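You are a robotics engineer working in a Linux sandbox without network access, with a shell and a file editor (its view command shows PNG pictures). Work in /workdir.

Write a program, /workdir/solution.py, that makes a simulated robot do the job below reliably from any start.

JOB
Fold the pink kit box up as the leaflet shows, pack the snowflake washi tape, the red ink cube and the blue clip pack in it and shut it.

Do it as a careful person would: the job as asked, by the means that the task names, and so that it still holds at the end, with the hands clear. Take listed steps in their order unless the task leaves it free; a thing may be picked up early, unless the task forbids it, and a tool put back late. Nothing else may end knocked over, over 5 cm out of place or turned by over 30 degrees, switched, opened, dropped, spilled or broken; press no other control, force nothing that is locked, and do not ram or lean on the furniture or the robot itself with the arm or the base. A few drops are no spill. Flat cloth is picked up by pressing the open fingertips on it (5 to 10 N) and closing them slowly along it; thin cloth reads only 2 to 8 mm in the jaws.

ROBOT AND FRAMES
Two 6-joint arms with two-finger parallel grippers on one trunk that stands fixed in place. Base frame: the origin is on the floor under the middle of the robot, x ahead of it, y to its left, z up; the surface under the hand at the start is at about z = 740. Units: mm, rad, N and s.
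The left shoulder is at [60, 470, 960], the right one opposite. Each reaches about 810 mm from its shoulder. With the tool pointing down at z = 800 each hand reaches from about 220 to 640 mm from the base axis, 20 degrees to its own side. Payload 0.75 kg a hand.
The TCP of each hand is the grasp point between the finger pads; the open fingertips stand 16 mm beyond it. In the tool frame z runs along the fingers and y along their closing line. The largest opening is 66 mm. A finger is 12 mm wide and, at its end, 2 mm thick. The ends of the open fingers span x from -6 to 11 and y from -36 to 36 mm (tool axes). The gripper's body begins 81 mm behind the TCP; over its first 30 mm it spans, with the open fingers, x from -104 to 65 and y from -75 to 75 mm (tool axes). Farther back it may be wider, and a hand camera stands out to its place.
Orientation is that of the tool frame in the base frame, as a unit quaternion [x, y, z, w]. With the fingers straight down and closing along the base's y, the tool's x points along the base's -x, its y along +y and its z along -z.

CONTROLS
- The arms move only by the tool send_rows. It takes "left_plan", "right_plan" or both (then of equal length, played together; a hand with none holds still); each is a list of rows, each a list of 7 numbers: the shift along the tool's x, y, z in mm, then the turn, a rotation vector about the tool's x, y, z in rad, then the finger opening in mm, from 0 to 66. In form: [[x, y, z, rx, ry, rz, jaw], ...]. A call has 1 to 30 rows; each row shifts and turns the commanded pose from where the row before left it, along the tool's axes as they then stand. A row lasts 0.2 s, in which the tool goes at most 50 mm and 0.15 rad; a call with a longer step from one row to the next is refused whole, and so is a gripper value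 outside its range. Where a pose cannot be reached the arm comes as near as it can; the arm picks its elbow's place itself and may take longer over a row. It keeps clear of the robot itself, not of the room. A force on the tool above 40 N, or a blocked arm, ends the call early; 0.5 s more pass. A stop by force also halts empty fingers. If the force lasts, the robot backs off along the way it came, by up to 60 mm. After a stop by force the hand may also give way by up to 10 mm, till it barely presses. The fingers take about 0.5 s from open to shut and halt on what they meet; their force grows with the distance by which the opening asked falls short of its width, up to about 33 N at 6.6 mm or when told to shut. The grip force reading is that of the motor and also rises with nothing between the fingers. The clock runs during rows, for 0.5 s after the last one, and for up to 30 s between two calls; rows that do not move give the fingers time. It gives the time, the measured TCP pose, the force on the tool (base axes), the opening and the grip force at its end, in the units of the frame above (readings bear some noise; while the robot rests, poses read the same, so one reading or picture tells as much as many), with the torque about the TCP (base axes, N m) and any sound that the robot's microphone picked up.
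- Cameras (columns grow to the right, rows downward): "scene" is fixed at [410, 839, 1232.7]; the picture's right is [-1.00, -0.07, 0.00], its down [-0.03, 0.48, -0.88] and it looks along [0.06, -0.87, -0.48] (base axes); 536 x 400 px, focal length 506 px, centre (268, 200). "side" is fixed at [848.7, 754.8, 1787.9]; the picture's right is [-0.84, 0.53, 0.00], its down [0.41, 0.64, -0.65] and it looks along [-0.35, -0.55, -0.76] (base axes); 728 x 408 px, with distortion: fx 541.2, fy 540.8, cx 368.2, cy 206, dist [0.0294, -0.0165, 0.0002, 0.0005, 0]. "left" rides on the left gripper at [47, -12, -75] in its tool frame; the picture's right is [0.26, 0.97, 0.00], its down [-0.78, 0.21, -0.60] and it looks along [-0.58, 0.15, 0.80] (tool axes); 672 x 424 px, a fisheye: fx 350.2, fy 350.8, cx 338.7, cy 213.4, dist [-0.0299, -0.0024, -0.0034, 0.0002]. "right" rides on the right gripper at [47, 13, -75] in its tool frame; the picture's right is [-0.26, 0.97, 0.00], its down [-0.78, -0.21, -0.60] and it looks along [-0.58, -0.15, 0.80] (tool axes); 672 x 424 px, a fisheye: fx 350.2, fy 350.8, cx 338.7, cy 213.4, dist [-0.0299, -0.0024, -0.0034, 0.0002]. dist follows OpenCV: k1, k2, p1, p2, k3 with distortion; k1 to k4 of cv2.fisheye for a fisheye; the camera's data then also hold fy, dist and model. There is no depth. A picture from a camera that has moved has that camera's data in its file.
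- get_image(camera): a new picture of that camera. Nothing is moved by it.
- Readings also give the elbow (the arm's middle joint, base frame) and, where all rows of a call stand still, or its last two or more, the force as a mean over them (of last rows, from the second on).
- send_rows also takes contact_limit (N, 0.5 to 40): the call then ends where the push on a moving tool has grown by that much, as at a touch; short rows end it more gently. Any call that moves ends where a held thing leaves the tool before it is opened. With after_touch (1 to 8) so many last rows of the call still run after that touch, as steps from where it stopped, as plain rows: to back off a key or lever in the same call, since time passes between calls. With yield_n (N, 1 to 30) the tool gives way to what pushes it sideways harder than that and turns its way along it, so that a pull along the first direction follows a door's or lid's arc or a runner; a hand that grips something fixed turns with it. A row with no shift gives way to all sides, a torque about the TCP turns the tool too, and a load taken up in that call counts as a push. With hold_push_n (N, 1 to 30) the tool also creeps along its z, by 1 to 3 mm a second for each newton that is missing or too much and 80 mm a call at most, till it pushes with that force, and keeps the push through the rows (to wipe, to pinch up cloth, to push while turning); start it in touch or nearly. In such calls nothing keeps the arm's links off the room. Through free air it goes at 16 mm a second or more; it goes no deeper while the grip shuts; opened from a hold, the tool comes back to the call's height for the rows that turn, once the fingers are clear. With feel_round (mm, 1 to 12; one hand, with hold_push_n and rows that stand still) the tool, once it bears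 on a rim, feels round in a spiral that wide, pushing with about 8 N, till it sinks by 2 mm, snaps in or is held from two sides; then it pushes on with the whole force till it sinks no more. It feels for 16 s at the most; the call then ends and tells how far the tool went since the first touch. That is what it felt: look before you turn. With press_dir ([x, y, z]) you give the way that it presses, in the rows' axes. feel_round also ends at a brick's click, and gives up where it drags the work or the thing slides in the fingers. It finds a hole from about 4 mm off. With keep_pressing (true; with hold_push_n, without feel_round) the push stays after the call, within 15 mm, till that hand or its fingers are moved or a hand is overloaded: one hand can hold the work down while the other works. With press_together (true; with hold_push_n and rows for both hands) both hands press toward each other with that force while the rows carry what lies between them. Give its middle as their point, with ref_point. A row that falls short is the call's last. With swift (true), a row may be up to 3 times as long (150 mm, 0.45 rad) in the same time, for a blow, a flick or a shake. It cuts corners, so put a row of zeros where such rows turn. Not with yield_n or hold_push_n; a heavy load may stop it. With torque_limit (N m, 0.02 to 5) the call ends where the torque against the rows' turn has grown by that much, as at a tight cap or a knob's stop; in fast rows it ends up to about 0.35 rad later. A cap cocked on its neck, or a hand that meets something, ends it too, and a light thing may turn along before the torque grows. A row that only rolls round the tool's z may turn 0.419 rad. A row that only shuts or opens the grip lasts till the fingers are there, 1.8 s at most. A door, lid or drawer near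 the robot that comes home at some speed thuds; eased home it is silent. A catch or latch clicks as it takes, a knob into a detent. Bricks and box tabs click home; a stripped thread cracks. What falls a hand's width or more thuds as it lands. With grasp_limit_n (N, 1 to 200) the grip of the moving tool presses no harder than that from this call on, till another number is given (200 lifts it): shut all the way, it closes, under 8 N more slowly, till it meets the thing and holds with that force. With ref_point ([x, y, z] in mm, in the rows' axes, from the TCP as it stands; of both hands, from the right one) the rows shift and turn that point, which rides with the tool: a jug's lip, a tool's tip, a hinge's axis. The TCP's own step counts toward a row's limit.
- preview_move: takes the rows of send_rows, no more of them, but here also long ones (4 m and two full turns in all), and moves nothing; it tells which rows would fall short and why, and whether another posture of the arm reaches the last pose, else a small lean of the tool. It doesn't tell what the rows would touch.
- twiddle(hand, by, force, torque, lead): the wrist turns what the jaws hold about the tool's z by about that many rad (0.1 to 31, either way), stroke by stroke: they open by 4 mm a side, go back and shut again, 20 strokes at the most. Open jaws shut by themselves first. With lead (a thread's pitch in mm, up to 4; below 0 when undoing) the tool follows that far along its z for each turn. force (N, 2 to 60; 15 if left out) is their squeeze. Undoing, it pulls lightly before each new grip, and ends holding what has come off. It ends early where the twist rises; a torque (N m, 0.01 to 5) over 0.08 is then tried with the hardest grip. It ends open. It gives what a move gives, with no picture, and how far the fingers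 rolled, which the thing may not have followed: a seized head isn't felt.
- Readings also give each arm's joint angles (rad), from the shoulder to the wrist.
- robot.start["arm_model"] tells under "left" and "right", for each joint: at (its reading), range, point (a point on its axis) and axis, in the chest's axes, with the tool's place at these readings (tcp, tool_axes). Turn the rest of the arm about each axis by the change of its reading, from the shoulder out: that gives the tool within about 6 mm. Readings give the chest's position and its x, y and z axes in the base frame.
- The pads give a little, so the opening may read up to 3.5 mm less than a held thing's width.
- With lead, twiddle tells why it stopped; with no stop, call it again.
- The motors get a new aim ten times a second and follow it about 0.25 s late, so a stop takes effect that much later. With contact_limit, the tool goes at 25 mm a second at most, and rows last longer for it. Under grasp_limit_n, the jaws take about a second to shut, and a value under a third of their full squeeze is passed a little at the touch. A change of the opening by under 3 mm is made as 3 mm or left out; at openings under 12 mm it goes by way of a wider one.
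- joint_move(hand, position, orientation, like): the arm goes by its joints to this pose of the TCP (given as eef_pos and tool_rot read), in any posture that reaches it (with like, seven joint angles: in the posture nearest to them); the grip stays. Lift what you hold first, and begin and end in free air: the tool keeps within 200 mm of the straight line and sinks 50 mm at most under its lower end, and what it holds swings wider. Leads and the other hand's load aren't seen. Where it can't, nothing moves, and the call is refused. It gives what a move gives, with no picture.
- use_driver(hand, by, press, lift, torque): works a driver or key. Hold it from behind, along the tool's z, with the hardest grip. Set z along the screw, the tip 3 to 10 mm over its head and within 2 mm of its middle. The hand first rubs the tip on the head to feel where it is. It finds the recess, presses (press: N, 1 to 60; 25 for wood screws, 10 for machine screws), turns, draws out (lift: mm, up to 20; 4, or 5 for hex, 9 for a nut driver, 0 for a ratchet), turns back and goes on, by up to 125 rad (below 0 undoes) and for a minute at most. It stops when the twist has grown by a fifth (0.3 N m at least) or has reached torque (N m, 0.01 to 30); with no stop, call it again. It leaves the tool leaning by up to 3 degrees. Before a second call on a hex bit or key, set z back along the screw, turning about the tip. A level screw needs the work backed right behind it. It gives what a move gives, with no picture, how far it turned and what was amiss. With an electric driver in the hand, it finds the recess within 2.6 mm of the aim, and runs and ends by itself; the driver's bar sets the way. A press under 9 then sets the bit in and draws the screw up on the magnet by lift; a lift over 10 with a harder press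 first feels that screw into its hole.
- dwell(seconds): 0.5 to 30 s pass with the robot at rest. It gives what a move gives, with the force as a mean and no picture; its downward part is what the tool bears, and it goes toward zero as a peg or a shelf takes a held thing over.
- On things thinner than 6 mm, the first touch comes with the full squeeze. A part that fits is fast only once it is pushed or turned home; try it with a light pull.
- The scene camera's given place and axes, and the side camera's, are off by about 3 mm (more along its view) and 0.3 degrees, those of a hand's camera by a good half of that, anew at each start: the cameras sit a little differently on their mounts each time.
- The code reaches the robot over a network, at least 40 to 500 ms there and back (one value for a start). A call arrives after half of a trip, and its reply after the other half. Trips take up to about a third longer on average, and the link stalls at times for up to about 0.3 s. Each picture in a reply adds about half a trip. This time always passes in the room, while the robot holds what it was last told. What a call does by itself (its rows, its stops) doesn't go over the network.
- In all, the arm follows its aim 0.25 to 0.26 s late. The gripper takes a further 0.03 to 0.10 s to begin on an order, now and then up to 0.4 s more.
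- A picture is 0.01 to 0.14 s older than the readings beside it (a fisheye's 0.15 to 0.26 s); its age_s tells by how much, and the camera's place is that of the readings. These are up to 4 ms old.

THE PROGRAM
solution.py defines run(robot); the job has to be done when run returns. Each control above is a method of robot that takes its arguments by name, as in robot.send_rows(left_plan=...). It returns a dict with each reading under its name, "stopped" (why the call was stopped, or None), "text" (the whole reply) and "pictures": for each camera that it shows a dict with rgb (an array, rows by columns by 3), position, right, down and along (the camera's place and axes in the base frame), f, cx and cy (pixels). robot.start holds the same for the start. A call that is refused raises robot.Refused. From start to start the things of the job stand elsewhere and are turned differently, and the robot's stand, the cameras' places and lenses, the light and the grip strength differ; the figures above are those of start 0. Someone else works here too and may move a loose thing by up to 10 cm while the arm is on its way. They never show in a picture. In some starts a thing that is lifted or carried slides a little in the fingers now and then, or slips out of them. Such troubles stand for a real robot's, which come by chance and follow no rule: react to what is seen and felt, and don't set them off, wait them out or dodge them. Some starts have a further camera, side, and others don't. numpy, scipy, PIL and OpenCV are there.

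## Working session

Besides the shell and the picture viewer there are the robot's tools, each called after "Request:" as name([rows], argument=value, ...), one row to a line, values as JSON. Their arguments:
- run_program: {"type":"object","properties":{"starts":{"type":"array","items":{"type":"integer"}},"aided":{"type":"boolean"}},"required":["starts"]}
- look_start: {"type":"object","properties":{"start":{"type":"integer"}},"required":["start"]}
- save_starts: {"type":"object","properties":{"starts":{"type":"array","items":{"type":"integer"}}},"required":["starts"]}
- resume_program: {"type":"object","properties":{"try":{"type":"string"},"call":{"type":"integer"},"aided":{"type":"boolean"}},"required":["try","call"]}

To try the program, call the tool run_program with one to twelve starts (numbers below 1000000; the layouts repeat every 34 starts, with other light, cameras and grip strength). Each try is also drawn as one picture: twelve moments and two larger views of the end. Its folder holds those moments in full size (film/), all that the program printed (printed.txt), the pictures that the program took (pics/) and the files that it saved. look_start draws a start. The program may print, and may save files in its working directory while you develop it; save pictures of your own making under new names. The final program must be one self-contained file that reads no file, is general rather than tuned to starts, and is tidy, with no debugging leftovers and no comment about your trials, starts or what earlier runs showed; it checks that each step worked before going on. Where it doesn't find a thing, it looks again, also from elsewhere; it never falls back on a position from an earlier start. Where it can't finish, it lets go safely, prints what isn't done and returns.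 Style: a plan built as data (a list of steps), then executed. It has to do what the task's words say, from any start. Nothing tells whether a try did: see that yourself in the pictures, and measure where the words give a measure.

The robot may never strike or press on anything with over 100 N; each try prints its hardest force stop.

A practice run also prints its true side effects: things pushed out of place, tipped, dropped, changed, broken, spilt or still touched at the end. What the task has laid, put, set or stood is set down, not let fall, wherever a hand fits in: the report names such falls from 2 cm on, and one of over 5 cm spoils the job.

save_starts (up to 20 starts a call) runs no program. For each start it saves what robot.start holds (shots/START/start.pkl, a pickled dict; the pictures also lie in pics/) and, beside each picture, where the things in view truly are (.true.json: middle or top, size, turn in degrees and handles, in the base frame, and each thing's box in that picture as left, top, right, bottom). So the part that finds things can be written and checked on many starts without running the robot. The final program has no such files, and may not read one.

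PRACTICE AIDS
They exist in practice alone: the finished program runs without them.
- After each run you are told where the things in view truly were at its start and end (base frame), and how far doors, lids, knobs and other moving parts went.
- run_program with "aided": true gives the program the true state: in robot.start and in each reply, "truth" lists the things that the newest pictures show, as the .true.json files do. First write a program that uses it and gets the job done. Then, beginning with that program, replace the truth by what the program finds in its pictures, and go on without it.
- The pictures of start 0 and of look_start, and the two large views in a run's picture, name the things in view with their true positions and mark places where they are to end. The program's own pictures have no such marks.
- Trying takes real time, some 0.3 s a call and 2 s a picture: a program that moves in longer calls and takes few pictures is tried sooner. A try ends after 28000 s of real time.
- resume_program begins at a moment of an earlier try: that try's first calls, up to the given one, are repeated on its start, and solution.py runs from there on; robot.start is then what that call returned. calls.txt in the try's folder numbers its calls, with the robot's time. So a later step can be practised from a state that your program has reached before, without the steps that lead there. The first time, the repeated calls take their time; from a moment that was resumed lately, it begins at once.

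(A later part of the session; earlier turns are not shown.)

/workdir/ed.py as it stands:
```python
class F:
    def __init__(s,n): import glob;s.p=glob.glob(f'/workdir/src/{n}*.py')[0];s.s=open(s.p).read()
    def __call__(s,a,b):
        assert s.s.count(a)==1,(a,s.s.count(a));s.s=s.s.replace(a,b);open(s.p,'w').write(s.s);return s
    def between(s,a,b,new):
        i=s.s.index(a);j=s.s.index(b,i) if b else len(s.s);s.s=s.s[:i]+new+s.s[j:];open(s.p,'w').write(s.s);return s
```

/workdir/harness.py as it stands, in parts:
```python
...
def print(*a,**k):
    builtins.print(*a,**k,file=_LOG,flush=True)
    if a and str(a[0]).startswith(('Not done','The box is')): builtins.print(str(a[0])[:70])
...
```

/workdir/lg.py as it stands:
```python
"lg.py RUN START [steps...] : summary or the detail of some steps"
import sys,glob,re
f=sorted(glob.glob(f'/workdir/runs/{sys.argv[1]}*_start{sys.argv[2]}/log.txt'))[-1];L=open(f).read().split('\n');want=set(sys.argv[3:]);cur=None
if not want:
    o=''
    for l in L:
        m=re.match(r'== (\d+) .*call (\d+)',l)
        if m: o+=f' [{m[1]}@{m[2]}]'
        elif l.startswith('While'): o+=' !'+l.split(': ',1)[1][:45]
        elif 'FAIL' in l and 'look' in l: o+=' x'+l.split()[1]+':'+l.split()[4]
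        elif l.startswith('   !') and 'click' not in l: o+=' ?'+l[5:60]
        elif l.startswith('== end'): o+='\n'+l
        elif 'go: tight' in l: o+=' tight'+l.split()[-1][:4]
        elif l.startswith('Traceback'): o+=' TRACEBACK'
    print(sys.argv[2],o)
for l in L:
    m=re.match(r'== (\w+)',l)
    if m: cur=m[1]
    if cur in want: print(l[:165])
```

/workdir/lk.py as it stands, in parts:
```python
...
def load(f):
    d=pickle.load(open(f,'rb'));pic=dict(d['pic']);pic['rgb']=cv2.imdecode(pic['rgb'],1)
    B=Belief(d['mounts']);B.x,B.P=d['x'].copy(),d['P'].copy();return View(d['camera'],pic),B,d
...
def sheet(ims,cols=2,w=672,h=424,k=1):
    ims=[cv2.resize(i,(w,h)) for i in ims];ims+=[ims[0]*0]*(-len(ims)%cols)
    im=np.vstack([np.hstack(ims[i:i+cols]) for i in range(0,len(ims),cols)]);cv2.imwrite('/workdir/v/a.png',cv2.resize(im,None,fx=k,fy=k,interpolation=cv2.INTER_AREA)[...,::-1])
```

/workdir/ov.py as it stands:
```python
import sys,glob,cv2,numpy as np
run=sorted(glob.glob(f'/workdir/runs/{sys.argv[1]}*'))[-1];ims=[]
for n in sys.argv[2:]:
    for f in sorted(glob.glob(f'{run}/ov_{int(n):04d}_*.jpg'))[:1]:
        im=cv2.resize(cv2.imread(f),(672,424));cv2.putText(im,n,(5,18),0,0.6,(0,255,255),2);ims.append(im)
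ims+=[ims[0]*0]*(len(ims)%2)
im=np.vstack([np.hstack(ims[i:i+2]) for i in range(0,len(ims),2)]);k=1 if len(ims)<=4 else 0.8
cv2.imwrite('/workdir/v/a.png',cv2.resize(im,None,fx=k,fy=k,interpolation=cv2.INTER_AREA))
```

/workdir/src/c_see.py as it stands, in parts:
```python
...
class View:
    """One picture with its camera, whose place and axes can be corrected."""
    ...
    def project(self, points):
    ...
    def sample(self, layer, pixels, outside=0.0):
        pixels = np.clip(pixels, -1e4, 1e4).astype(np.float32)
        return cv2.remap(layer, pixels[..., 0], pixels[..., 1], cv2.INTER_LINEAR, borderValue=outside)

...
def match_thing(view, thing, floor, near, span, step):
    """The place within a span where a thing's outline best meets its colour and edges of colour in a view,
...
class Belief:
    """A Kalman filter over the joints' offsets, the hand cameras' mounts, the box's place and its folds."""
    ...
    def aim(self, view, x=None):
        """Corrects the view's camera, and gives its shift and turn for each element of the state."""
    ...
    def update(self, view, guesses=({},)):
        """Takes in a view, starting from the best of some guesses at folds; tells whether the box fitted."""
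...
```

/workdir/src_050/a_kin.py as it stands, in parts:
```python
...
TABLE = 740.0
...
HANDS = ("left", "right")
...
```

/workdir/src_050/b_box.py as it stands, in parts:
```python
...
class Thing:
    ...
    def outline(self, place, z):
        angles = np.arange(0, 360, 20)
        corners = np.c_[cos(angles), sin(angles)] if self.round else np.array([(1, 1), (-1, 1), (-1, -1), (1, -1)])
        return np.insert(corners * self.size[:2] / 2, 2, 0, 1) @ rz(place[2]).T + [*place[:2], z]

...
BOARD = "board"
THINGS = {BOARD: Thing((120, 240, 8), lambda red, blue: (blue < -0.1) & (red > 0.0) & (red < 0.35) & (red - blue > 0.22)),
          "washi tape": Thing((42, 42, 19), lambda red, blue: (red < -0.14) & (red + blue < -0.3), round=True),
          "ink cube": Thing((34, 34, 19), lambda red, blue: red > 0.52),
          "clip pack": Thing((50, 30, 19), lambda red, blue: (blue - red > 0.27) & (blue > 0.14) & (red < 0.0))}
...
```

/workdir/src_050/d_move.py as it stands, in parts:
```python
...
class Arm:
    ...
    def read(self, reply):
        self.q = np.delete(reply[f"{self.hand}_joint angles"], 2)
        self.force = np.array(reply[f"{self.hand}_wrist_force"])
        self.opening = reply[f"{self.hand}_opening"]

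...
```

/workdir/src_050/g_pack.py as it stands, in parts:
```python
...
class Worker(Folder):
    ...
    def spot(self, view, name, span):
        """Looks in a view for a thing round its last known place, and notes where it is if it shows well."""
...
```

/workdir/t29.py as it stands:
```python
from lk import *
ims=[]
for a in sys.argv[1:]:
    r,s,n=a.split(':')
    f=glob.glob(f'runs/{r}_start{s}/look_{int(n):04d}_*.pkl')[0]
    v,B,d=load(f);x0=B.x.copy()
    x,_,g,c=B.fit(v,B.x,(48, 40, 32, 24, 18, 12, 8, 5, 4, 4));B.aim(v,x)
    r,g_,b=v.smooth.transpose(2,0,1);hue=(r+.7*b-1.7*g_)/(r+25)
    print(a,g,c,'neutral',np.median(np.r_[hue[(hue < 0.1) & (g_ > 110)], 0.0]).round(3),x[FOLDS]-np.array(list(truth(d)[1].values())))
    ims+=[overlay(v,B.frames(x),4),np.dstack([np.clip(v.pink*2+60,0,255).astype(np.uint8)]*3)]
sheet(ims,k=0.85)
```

```bash
cd /workdir; python - <<'E'
import cv2,glob,numpy as np
ims=[]
for s,n in ((9,35),(9,585),(33,36),(33,62),(4,35),(11,537)):
    f=glob.glob(f'runs/050_start{s}/ov_{n:04d}_board.jpg')[0];im=cv2.resize(cv2.imread(f),(672,424));cv2.putText(im,f'{s}:{n}',(5,18),0,0.6,(0,255,255),2);ims.append(im)
im=np.vstack([np.hstack(ims[i:i+2]) for i in range(0,len(ims),2)]);cv2.imwrite('v/a.png',cv2.resize(im,None,fx=.8,fy=.8,interpolation=cv2.INTER_AREA))
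E
python lg.py 050 9 1 | head -30; ls runs/050_start9/pics | head -20; python -c "
import json;print(json.load(open('/workdir/shots/9/pics/000_scene.true.json')))" | cut -c1-2500
```

```text
== 1 slide the board aside: call 21 t 35 real 33
   spot 24 scene board ok 0.66/0.35 [  1.    8.  180.6] [357, -80, 744]
   spot 26 right board ok 0.73/0.60 [ -1.   -4.  179.6] [357, -80, 744]
   spot 26 right washi tape ok 0.37/0.86 [   0.   -3. -156.] [306, -140, 757]
   spot 26 right ink cube ok 0.67/0.92 [ 1.  -3.  89.9] [351, -75, 757]
   spot 26 right clip pack ok 0.78/0.91 [  1.   -3.  180.6] [414, -27, 757]
   spot 28 right board ok 0.71/0.58 [ -1.   -4.  179.6] [357, -80, 744]
   spot 28 right washi tape ok 0.36/0.87 [   0.   -3. -156.] [306, -140, 757]
   spot 28 right ink cube ok 0.61/0.90 [ 1.  -3.  89.9] [351, -75, 757]
   spot 28 right clip pack ok 0.78/0.90 [  1.   -3.  178.3] [414, -27, 757]
32 drag:1132 r 387,214,-103  |@561,126,1 e 4,-5,-8 F -1,1,-2 o0.0
   spot 35 right board ok 0.68/0.41 [  60.  -375.7   65.2] [366, -156, 744]
   spot 35 right washi tape FAIL 0.24/0.47 [ 306.  -384.7    0. ] [311, -208, 757]
   spot 35 right ink cube FAIL 0.00/0.07 [ 352.  -319.7    0.9] [359, -141, 757]
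   spot 35 right clip pack ok 0.76/0.65 [  4.    0.3 181.3] [425, -99, 757]
35 -> done 387,214,-103 
000_left.json
000_left.png
000_right.json
000_right.png
000_scene.json
000_scene.png
000_side.json
000_side.png
006_scene.json
006_scene.png
007_side.json
007_side.png
009_left.json
009_left.png
012_left.json
012_left.png
014_left.json
014_left.png
017_left.json
017_left.png
{'time_s': 0.0, 'things': [{'name': 'pink kit box', 'centre': [387.0, 214.0, 741.0], 'size': [153.0, 133.0, 3.0], 'yaw': -103.0, 'tilt': 0, 'foot_top_z': [740.0, 743.0], 'box': [208, 240, 306, 294]}, {'name': 'snowflake washi tape', 'centre': [306.0, -140.0, 757.0], 'size': [42.0, 42.0, 19.0], 'yaw': 156.0, 'tilt': 0, 'foot_top_z': [748.0, 767.0], 'box': [347, 197, 364, 210]}, {'name': 'pink kit box inside', 'top': [388.0, 214.0, 743.0], 'size': [126.0, 96.0], 'yaw': -103.0}, {'name': 'red ink cube', 'centre': [351.0, -75.0, 757.0], 'size': [34.0, 34.0, 19.0], 'yaw': -36.0, 'tilt': 0, 'foot_top_z': [748.0, 767.0], 'box': [321, 202, 339, 216]}, {'name': 'blue clip pack', 'centre': [414.0, -27.0, 757.0], 'size': [50.0, 30.0, 19.0], 'yaw': -50.0, 'tilt': 0, 'foot_top_z': [748.0, 767.0], 'box': [291, 203, 307, 219]}, {'name': 'pink kit box left side', 'centre': [409.0, 312.0, 741.0], 'moves': 'turns', 'axis': [0.97, -0.23, 0.0], 'pivot': [404.0, 288.0, 741.0], 'now': -0.0, 'shut_open': [90.0, 0.0], 'box': [191, 267, 253, 305]}, {'name': 'pink kit box back wall', 'centre': [474.0, 194.0, 741.0], 'moves': 'turns', 'axis': [-0.23, -0.97, 0.0], 'pivot': [451.0, 199.0, 741.0], 'now': -0.0, 'shut_open': [90.0, 0.0], 'box': [194, 233, 261, 267]}, {'name': 'pink kit box left back ear', 'centre': [496.0, 291.0, 741.0], 'handles': [[514.0, 277.0, 741.0]], 'moves': 'turns', 'axis': [-0.23, -0.97, 0.0], 'pivot': [471.0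, 298.0, 741.0], 'now': 0.0, 'shut_open': [90.0, 0.0], 'box': [179, 258, 208, 276]}, {'name': 'pink kit box front wall', 'centre': [299.0, 234.0, 741.0], 'moves': 'turns', 'axis': [0.23, 0.97, 0.0], 'pivot': [322.0, 229.0, 741.0], 'now': -0.0, 'shut_open': [90.0, 0.0], 'box': [254, 261, 326, 305]}, {'name': 'pink kit box left front ear', 'centre': [319.0, 332.0, 741.0], 'handles': [[295.0, 328.0, 741.0]], 'moves': 'turns', 'axis': [0.23, 0.97, 0.0], 'pivot': [348.0, 326.0, 741.0], 'now': -0.0, 'shut_open': [90.0, 0.0], 'box': [235, 293, 276, 317]}, {'name': 'pink kit box right side', 'centre': [364.0, 116.0, 741.0], 'moves': 'turns', 'axis': [-0.97, 0.23, 0.0], 'pivot': [369.0, 139.0, 741.0], 'now': -0.0, 'shut_open': [90.0, 0.0], 'box': [263, 233, 320, 261]}, {'name': 'pink kit box wall top', 'centre': [272.0, 240.0, 741.0], 'moves': 'turns', 'axis': [0.23, 0.97, 0.0], 'pivot': [276.0, 240.0, 741.0], 'now': -0.0, 'shut_open': [90.0, 0.0], 'box': [274, 270, 326, 306]}, {'name': 'pink kit box right back ear', 'centre': [451.0, 96.0, 741.0], 'handles': [[472.0
```

View /workdir/v/a.png

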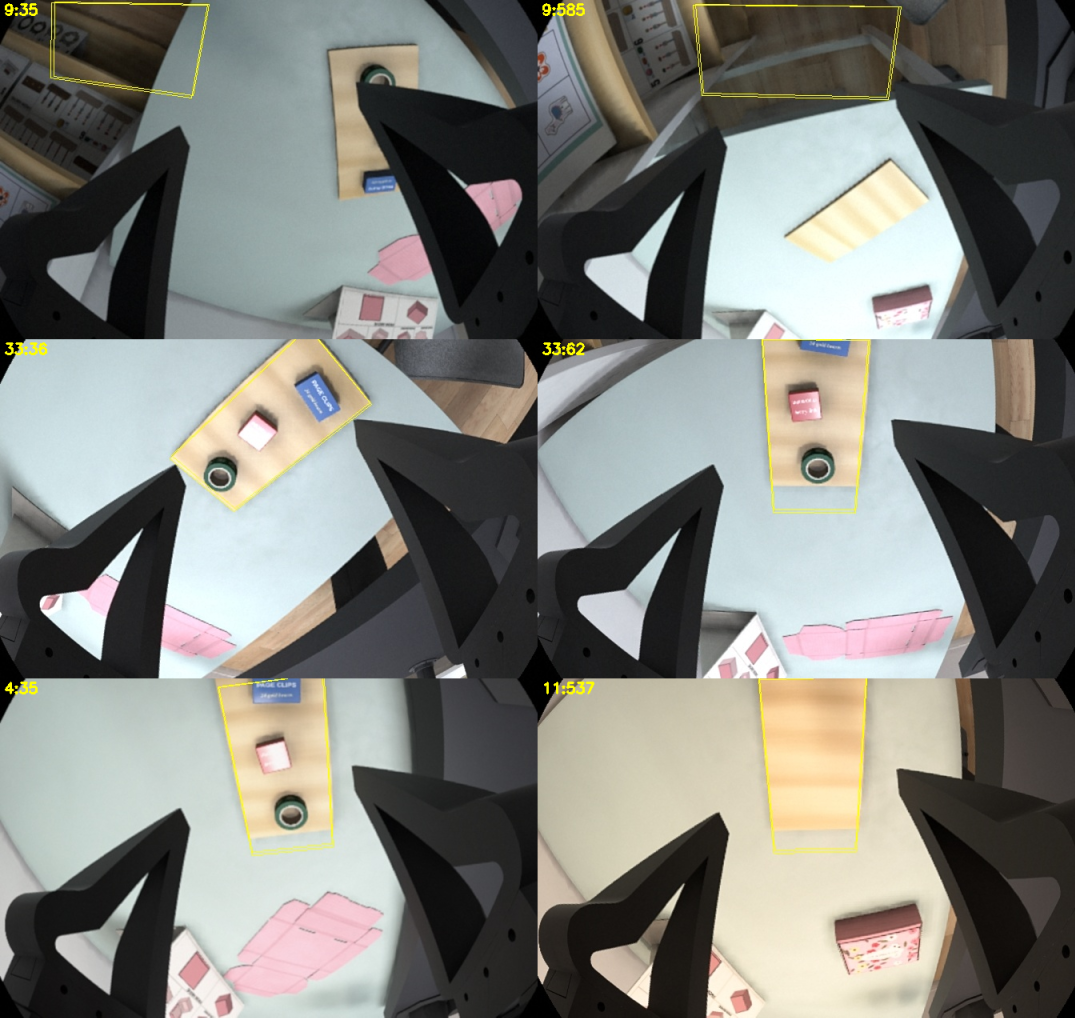

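```bash
cd /workdir; ls runs/050_start9/pics | grep -E '^0(2|3)' | tr '\n' ' '; cat > t31.py <<'E'
"cases for spotting: (run, call, camera, name, truth place)"
from lk import *
import re,json,os
TN={'washi tape':'snowflake washi tape','ink cube':'red ink cube','clip pack':'blue clip pack','board':'goods board'}
def pic(f):
    d=json.load(open(f[:-4]+'.json'));d['rgb']=cv2.imread(f)[...,::-1].copy();return d
def cases(runs):
    out=[]
    for run in sorted(r for p in runs for r in glob.glob(f'/workdir/runs/{p}*')):
        step=0
        for l in open(run+'/log.txt'):
            m=re.match(r'== (\d+)',l)
            if m: step=int(m[1])
            m=re.match(r'\s+spot (\d+) (\w+) (.*) (ok|FAIL) .*\[(-?\d+), (-?\d+), (-?\d+)\]$',l)
            if m: out.append((run,step,int(m[1]),m[2],m[3],np.array([float(m[i]) for i in (5,6,7)])))
    return out
def view(run,step,n,cam):
    d=pickle.load(open(f'{run}/ck_{step}.pkl','rb'));B=Belief.__new__(Belief);vars(B).update(d['B'])
    f=glob.glob(f'{run}/pics/*{n:03d}_{cam}.png');v=View(cam,pic(f[0]));B.aim(v);return v
if __name__=='__main__':
    C=cases(['049','050']);print(len(C));seen=set()
    for run,step,n,cam,name,t in C:
        if (run,name,cam) in seen: continue
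        seen.add((run,name,cam));v=view(run,step,n,cam)
        r,g,b=v.smooth.transpose(2,0,1);m=(v.hue<0)&(g>110)&(v.smooth.max(2)<250)
        w=np.array([np.percentile(v.ratios[0][m],40),np.percentile(v.ratios[1][m],60)])
        if name=='board':
            P=t+[[x,y,4] for x in(-40,0,40) for y in(-40,0,40)];px=v.project(P)[None]
            c=np.array([np.median(v.sample(v.ratios[i].astype(np.float32),px)) for i in(0,1)])
            print(run[-11:],cam,name,np.round(w*100),np.round((c-w)*100),np.median(v.sample(v.bright,px)).round())
E
python t31.py; cat runs/050_start9/pics/026_right.json | head -c 600
```

```text
021_right.json 021_right.png 023_right.json 023_right.png 026_right.json 026_right.png 030_scene.json 030_scene.png 032_right.json 032_right.png 035_right.json 035_right.png 480
{"position": [338.6, 66.8, 905.0], "right": [0.012, 0.9861, 0.1658], "down": [0.5219, -0.1477, 0.8401], "along": [0.8529, 0.0765, -0.5164], "f": 350.2, "cx": 338.7, "cy": 213.4, "fy": 350.8, "dist": [-0.0299, -0.0024, -0.0034, 0.0002], "model": "fisheye", "age_s": 0.225}Traceback (most recent call last):
  File "/workdir/t31.py", line 24, in <module>
    seen.add((run,name,cam));v=view(run,step,n,cam)
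                               ~~~~^^^^^^^^^^^^^^^^
  File "/workdir/t31.py", line 19, in view
    f=glob.glob(f'{run}/pics/*{n:03d}_{cam}.png');v=View(cam,pic(f[0]));B.aim(v);return v
                                                                 ~^^^
IndexError: list index out of range
```

```bash
cd /workdir; sed -n 20,30p runs/050_start9/calls.txt; ls runs/050_start9/pics | grep png | wc -l; grep -c get_image runs/050_start9/calls.txt;  ls runs/050_start9/pics | grep png | tail -3; tail -3 runs/050_start9/calls.txt; grep get_image runs/050_start9/calls.txt | head -12
```

```text
20 35.0 s send_rows
21 35.2 s get_image
22 36.5 s send_rows
23 41.0 s send_rows
24 41.2 s get_image
25 45.2 s send_rows
26 45.4 s get_image
27 48.3 s send_rows
28 48.5 s get_image
29 52.9 s send_rows
30 54.2 s send_rows
130
126
684_side.png
686_left.png
689_right.png
642 1425.0 s send_rows
643 1428.1 s send_rows
644 1432.0 s send_rows
5 5.4 s get_image
6 5.6 s get_image
8 8.9 s get_image
10 11.2 s get_image
12 14.8 s get_image
14 20.6 s get_image
17 29.0 s get_image
19 31.7 s get_image
21 35.2 s get_image
24 41.2 s get_image
26 45.4 s get_image
28 48.5 s get_image
```

```bash
cd /workdir; python - <<'E'
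s=open('t31.py').read()
s=s.replace("f=glob.glob(f'{run}/pics/*{n:03d}_{cam}.png');v=View(cam,pic(f[0]))","k=[int(l.split()[0]) for l in open(run+'/calls.txt') if 'get_image' in l].index(n);f=[f for f in sorted(glob.glob(f'{run}/pics/*.png')) if '/000_' not in f][k];assert cam in f,(f,cam);v=View(cam,pic(f))")
open('t31.py','w').write(s)
E
python t31.py
```

```text
480
/049_start0 scene board [-7. -1.] [ 21. -23.] 182.0
/049_start0 right board [-7. -2.] [ 19. -21.] 175.0
/049_start1 scene board [-4. -5.] [ 20. -20.] 160.0
/049_start1 right board [-6. -2.] [ 19. -20.] 227.0
049_start10 scene board [5. 0.] [ -4. -16.] 238.0
049_start10 side board [-2. -1.] [ 18. -25.] 233.0
049_start10 right board [ 1. -5.] [ 19. -19.] 218.0
049_start13 scene board [-3. -8.] [ 20. -23.] 190.0
049_start13 right board [-3. -7.] [ 18. -20.] 202.0
/049_start2 scene board [-3. -6.] [ 21. -22.] 173.0
/049_start2 right board [-3. -7.] [ 17. -19.] 202.0
/049_start3 scene board [-3. -4.] [ 21. -22.] 181.0
/049_start3 right board [-2. -7.] [ 19. -20.] 176.0
050_start11 scene board [-4. -4.] [ 14. -20.] 220.0
050_start11 right board [  3. -11.] [ 14. -18.] 233.0
050_start12 scene board [ 5. -9.] [ 20. -22.] 200.0
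050_start12 right board [ 1. -5.] [ 20. -21.] 200.0
050_start14 scene board [-1. -4.] [ 19. -25.] 213.0
050_start14 right board [-6. -2.] [ 18. -20.] 231.0
050_start33 scene board [-3. -1.] [ 18. -20.] 224.0
050_start33 right board [-7.  2.] [ 19. -21.] 234.0
/050_start4 scene board [-9.  0.] [ 18. -21.] 232.0
/050_start4 right board [-6. -2.] [ 16. -19.] 205.0
/050_start5 scene board [-7. -1.] [ 20. -23.] 197.0
/050_start5 right board [-5. -4.] [ 18. -19.] 228.0
/050_start6 scene board [-10.   1.] [ 20. -24.] 165.0
/050_start6 right board [-4. -2.] [ 18. -18.] 213.0
/050_start7 scene board [ 0. -4.] [ 19. -22.] 225.0
/050_start7 right board [-0. -5.] [ 18. -19.] 210.0
/050_start8 scene board [-0. -6.] [ 18. -24.] 193.0
/050_start8 right board [-1. -6.] [ 19. -19.] 245.0
/050_start9 scene board [-7. -3.] [ 19. -23.] 169.0
/050_start9 right board [-10.  -1.] [ 19. -20.] 168.0
```

```bash
cd /workdir; python - <<'E'
from ed import F
f=F('c_')
f("""        self.ratios = np.log((r + 8) / (g + 8)), np.log((b + 8) / (g + 8))
""","""        grey = (self.hue < 0) & (g > 110) & (self.smooth.max(2) < 250)
        ratios = np.log((r + 8) / (g + 8)), np.log((b + 8) / (g + 8))
        self.ratios = [ratio - np.float32(np.clip(np.percentile(np.r_[ratio[grey], 0], share), -0.12, 0.06))
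                       for ratio, share in zip(ratios, (40, 60))]
""")
f.between("    tint = view.sample(thing.tint","    _, place, filled, edged","""    on_table = (grid[..., 0] > 190) & (grid[..., 0] < 640) & (grid[..., 1] > -520)
    tint = view.sample(thing.tint(*view.ratios).astype(np.float32), pixels) * on_table
    colour = cv2.GaussianBlur(view.sample(np.dstack([*view.ratios, 0.2 * np.log(view.bright + 8)]), pixels), (0, 0), 1.0)
    in_view = cv2.erode(view.sample(np.ones_like(view.bright), pixels), np.ones((7, 7), np.uint8))
    edges = (np.minimum(np.linalg.norm(np.gradient(colour, axis=(0, 1)), axis=(0, 3)) / 0.12, 1) * in_view).astype(np.float32)
    fits = []
    for yaw in [0.0] if thing.round else np.arange(0, np.pi, 2 * step / max(thing.size)):
        rays = np.vstack([thing.outline((*near[:2], yaw), z) for z in (floor, top)]) - view.eye
        cast = view.eye + rays * ((top - view.eye[2]) / np.minimum(rays[:, 2:], -20))
        hull = cv2.convexHull((((cast[:, :2] - near[:2]) / step + half) * 16).round()[:, ::-1].astype(np.int32))
        face, rim, ring = np.zeros((3, 2 * half + 1, 2 * half + 1), np.uint8)
        cv2.fillPoly(face, [hull], 255, cv2.LINE_AA, 4)
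        cv2.polylines(rim, [hull], True, 255, 1, cv2.LINE_AA, 4)
        cv2.polylines(ring, [hull], True, 255, max(5, min(thing.size[:2]) // 3 // step), cv2.LINE_AA, 4)
        within, edged, around = (cv2.matchTemplate(layer, (mask / mask.sum()).astype(np.float32), cv2.TM_CCORR)
                                 for layer, mask in ((tint, face), (edges, rim), (tint, ring * (face == 0))))
        filled = np.maximum(within - around, 0)
        score = np.sqrt(filled) * (0.2 + edged)
        i, j = np.unravel_index(score.argmax(), score.shape)
        fits.append((score[i, j], (*grid[i + half, j + half, :2], yaw), filled[i, j], edged[i, j]))
""")
f=F('b_')
f("lambda red, blue: (blue < -0.1) & (red > 0.0) & (red < 0.35) & (red - blue > 0.22))","lambda red, blue: (blue < -0.09) & (red > -0.06) & (red < 0.35) & (red - blue > 0.12))")
E
cat > t32.py <<'E'
from t31 import *
from multiprocessing import Pool
def one(c):
    run,step,n,cam,name,t=c;v=view(run,step,n,cam);rng=np.random.default_rng(n)
    size=2 if name==BOARD else 1;span=160 if cam in HANDS else 400
    place=np.r_[t[:2]+rng.uniform(-80,80,2),0];floor=TABLE if name==BOARD else t[2]-9.5
    for sp,st in((span,4*size),(24*size,size)): place,filled,edged=match_thing(v,THINGS[name],floor,place,sp,st)
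    return run[-11:].strip('/').replace('_start',':'),n,cam,name,round(float(filled),2),round(float(edged),2),round(float(np.sqrt(filled)*(.2+edged)),2),round(float(np.hypot(*(place[:2]-t[:2]))))
if __name__=='__main__':
    cv2.setNumThreads(1);C=[c for c in cases(['049','050']) if len(sys.argv)<2 or sys.argv[1] in c[4]];R=Pool(2).map(one,C);pickle.dump(R,open('/tmp/spot.pkl','wb'))
    for name in THINGS:
        r=[x for x in R if x[3]==name]
        if not r: continue
        good=[x for x in r if x[7]<(14 if x[2] in HANDS else 25)]
        print(name,len(r),'good',len(good),'lowest',[(x[0],x[1],x[2][0],x[4],x[6]) for x in sorted(good,key=lambda x:x[6])[:7]])
        print('   bad',[(x[0],x[1],x[2][0],x[4],x[6],x[7]) for x in r if x not in good])
E
time OMP_NUM_THREADS=1 python t32.py
```

```text
board 106 good 104 lowest [('049:10', 43, 'r', 0.61, 0.41), ('050:8', 42, 'r', 0.6, 0.42), ('050:9', 601, 'r', 0.65, 0.43), ('050:33', 69, 'r', 0.55, 0.44), ('050:11', 537, 'r', 0.8, 0.45), ('050:4', 35, 'r', 0.71, 0.45), ('050:9', 24, 's', 0.7, 0.46)]
   bad [('050:9', 618, 'r', 0.41, 0.23, 57), ('050:9', 635, 'r', 0.39, 0.23, 18)]
washi tape 144 good 131 lowest [('050:33', 598, 's', 0.0, 0.03), ('050:33', 569, 's', 0.01, 0.04), ('050:33', 627, 's', 0.01, 0.04), ('050:33', 540, 's', 0.01, 0.05), ('049:3', 28, 'r', 0.15, 0.26), ('050:9', 35, 'r', 0.16, 0.27), ('049:10', 36, 'r', 0.17, 0.3)]
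   bad [('049:1', 570, 'r', 0.0, 0.0, 301), ('049:1', 578, 'r', 0.0, 0.0, 309), ('049:13', 565, 'r', 0.0, 0.0, 257), ('049:13', 573, 'r', 0.0, 0.02, 246), ('049:2', 602, 'r', 0.0, 0.0, 252), ('049:2', 610, 'r', 0.0, 0.0, 286), ('049:2', 617, 'r', 0.0, 0.0, 346), ('049:3', 581, 'r', 0.0, 0.0, 311), ('049:3', 589, 'r', 0.0, 0.0, 273), ('050:33', 541, 's', 0.0, 0.0, 587), ('050:33', 570, 's', 0.0, 0.0, 634), ('050:33', 599, 's', 0.0, 0.0, 552), ('050:33', 628, 's', 0.0, 0.0, 541)]
ink cube 112 good 98 lowest [('050:4', 35, 'r', 0.03, 0.11), ('049:10', 36, 'r', 0.06, 0.19), ('050:33', 36, 'r', 0.08, 0.21), ('050:8', 35, 'r', 0.08, 0.22), ('049:0', 35, 'r', 0.19, 0.4), ('050:33', 62, 'r', 0.24, 0.42), ('050:9', 503, 's', 0.67, 0.55)]
   bad [('049:13', 565, 'r', 0.07, 0.1, 30), ('049:13', 573, 'r', 0.0, 0.0, 263), ('049:2', 519, 'r', 0.47, 0.4, 101), ('049:2', 602, 'r', 0.12, 0.15, 58), ('049:2', 610, 'r', 0.2, 0.28, 114), ('049:2', 617, 'r', 0.2, 0.28, 115), ('049:3', 581, 'r', 0.17, 0.21, 98), ('049:3', 589, 'r', 0.24, 0.32, 72), ('050:12', 465, 'r', 0.58, 0.45, 92), ('050:4', 474, 'r', 0.55, 0.44, 110), ('050:6', 473, 'r', 0.52, 0.44, 97), ('050:8', 478, 'r', 0.53, 0.42, 105), ('050:9', 35, 'r', 0.0, 0.0, 284), ('050:9', 501, 'r', 0.0, 0.0, 193)]
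clip pack 118 good 106 lowest [('050:33', 69, 'r', 0.13, 0.13), ('050:12', 35, 'r', 0.32, 0.35), ('049:0', 35, 'r', 0.37, 0.39), ('050:33', 62, 'r', 0.42, 0.43), ('050:14', 28, 'r', 0.43, 0.44), ('050:14', 511, 's', 0.65, 0.51), ('050:14', 35, 'r', 0.53, 0.52)]
   bad [('049:0', 543, 'r', 0.0, 0.0, 247), ('049:0', 551, 'r', 0.0, 0.0, 254), ('049:10', 43, 'r', 0.0, 0.0, 303), ('049:13', 565, 'r', 0.0, 0.0, 257), ('049:13', 573, 'r', 0.0, 0.0, 263), ('049:2', 602, 'r', 0.0, 0.0, 252), ('049:2', 610, 'r', 0.0, 0.0, 286), ('049:2', 617, 'r', 0.0, 0.0, 346), ('049:3', 581, 'r', 0.0, 0.0, 311), ('049:3', 589, 'r', 0.0, 0.0, 273), ('050:4', 490, 'r', 0.42, 0.62, 15), ('050:8', 42, 'r', 0.0, 0.0, 239)]
real	1m24.214s
user	2m34.522s
sys	0m1.027s
```

```bash
cd /workdir; cat > t33.py <<'E'
from t31 import *
C=cases(['049','050']);ims=[];name=sys.argv[1]
for a in sys.argv[2:]:
    r,s,n=a.split(':');c=next(c for c in C if c[0].endswith(f'{r}_start{s}') and c[2]==int(n) and name in c[4])
    run,step,n,cam,nm,t=c;v=view(run,step,n,cam);im=v.rgb.copy();cv2.circle(im,tuple(v.project(t).astype(int)),5,(255,255,0),2)
    m=v.rgb//2;m[THINGS[nm].tint(*v.ratios)]=255;ims+=[im,m]
    px=v.project(t+[[x,y,9] for x in(-12,0,12) for y in(-12,0,12)])[None];print(a,t,[np.round(100*np.median(v.sample(q.astype(np.float32),px))) for q in v.ratios])
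sheet(ims,k=0.7)
E
python t33.py ink 050:12:465 050:4:474 050:4:35; grep -E "spot (465|474) " runs/050_start12/log.txt runs/050_start4/log.txt
```

```text
050:12:465 [347.  16. 752.] [np.float32(41.0), np.float32(9.0)]
050:4:474 [364.  13. 752.] [np.float32(53.0), np.float32(9.0)]
050:4:35 [ 349. -316.  757.] [np.float32(10.0), np.float32(2.0)]
runs/050_start12/log.txt:   spot 465 right ink cube ok 0.51/0.76 [  9.8   3.1 271.4] [347, 16, 752]
runs/050_start4/log.txt:   spot 474 right ink cube ok 0.42/0.80 [ -0.1  -1.6 180.4] [364, 13, 752]
```

View /workdir/v/a.png

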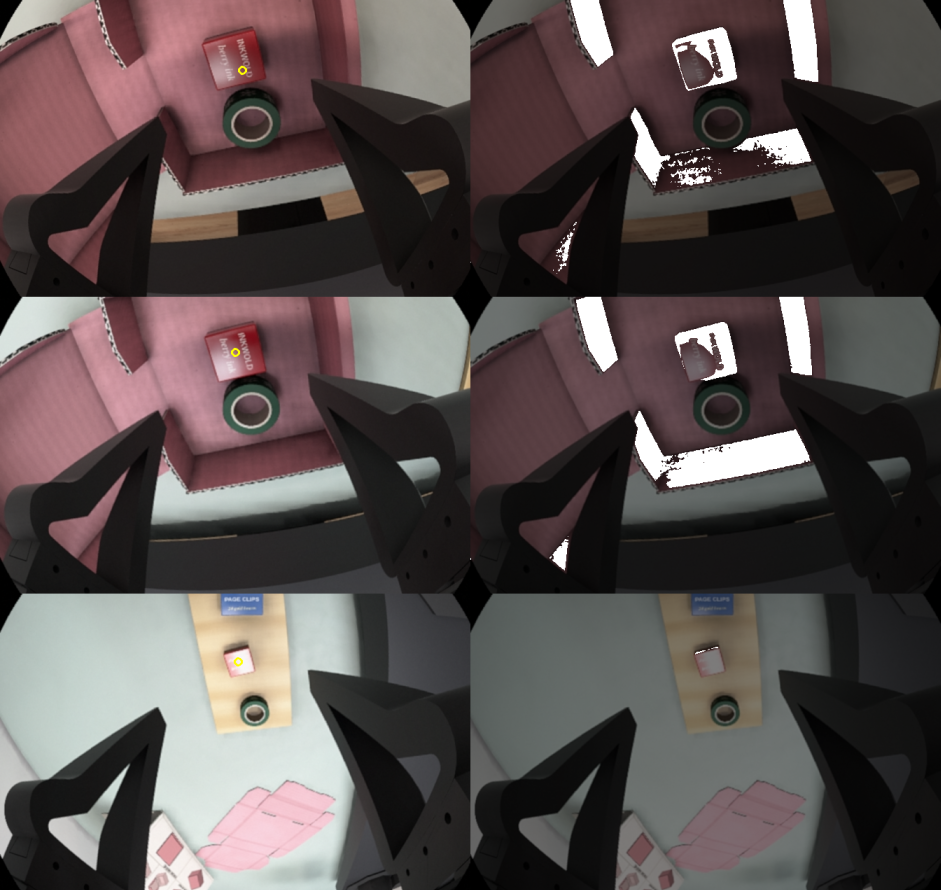

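```bash
cd /workdir; python ov.py 050_start6 484; cp v/a.png v/b.png; python t29.py 050:14:496 050:4:452 050:6:484
```

```text
050:14:496 53 82 neutral -0.069 [-0.1 -0.2  0.4  0.4  0.2  0.1 -0.8  0.5 -0.   1.2 -2.6 -0.4 -0.1  0.8]
050:4:452 60 121 neutral -0.068 [ 0.1 -0.3  0.4  0.4  0.8  0.5 -0.7  1.  -0.5  3.  -3.6  0.1 -0.6  1.4]
050:6:484 61 100 neutral -0.046 [-0.2 -0.4  0.4  0.4  0.6  0.2 -0.9 -1.2  1.7  0.8 -1.8 -0.4 -0.1 -0.2]
```

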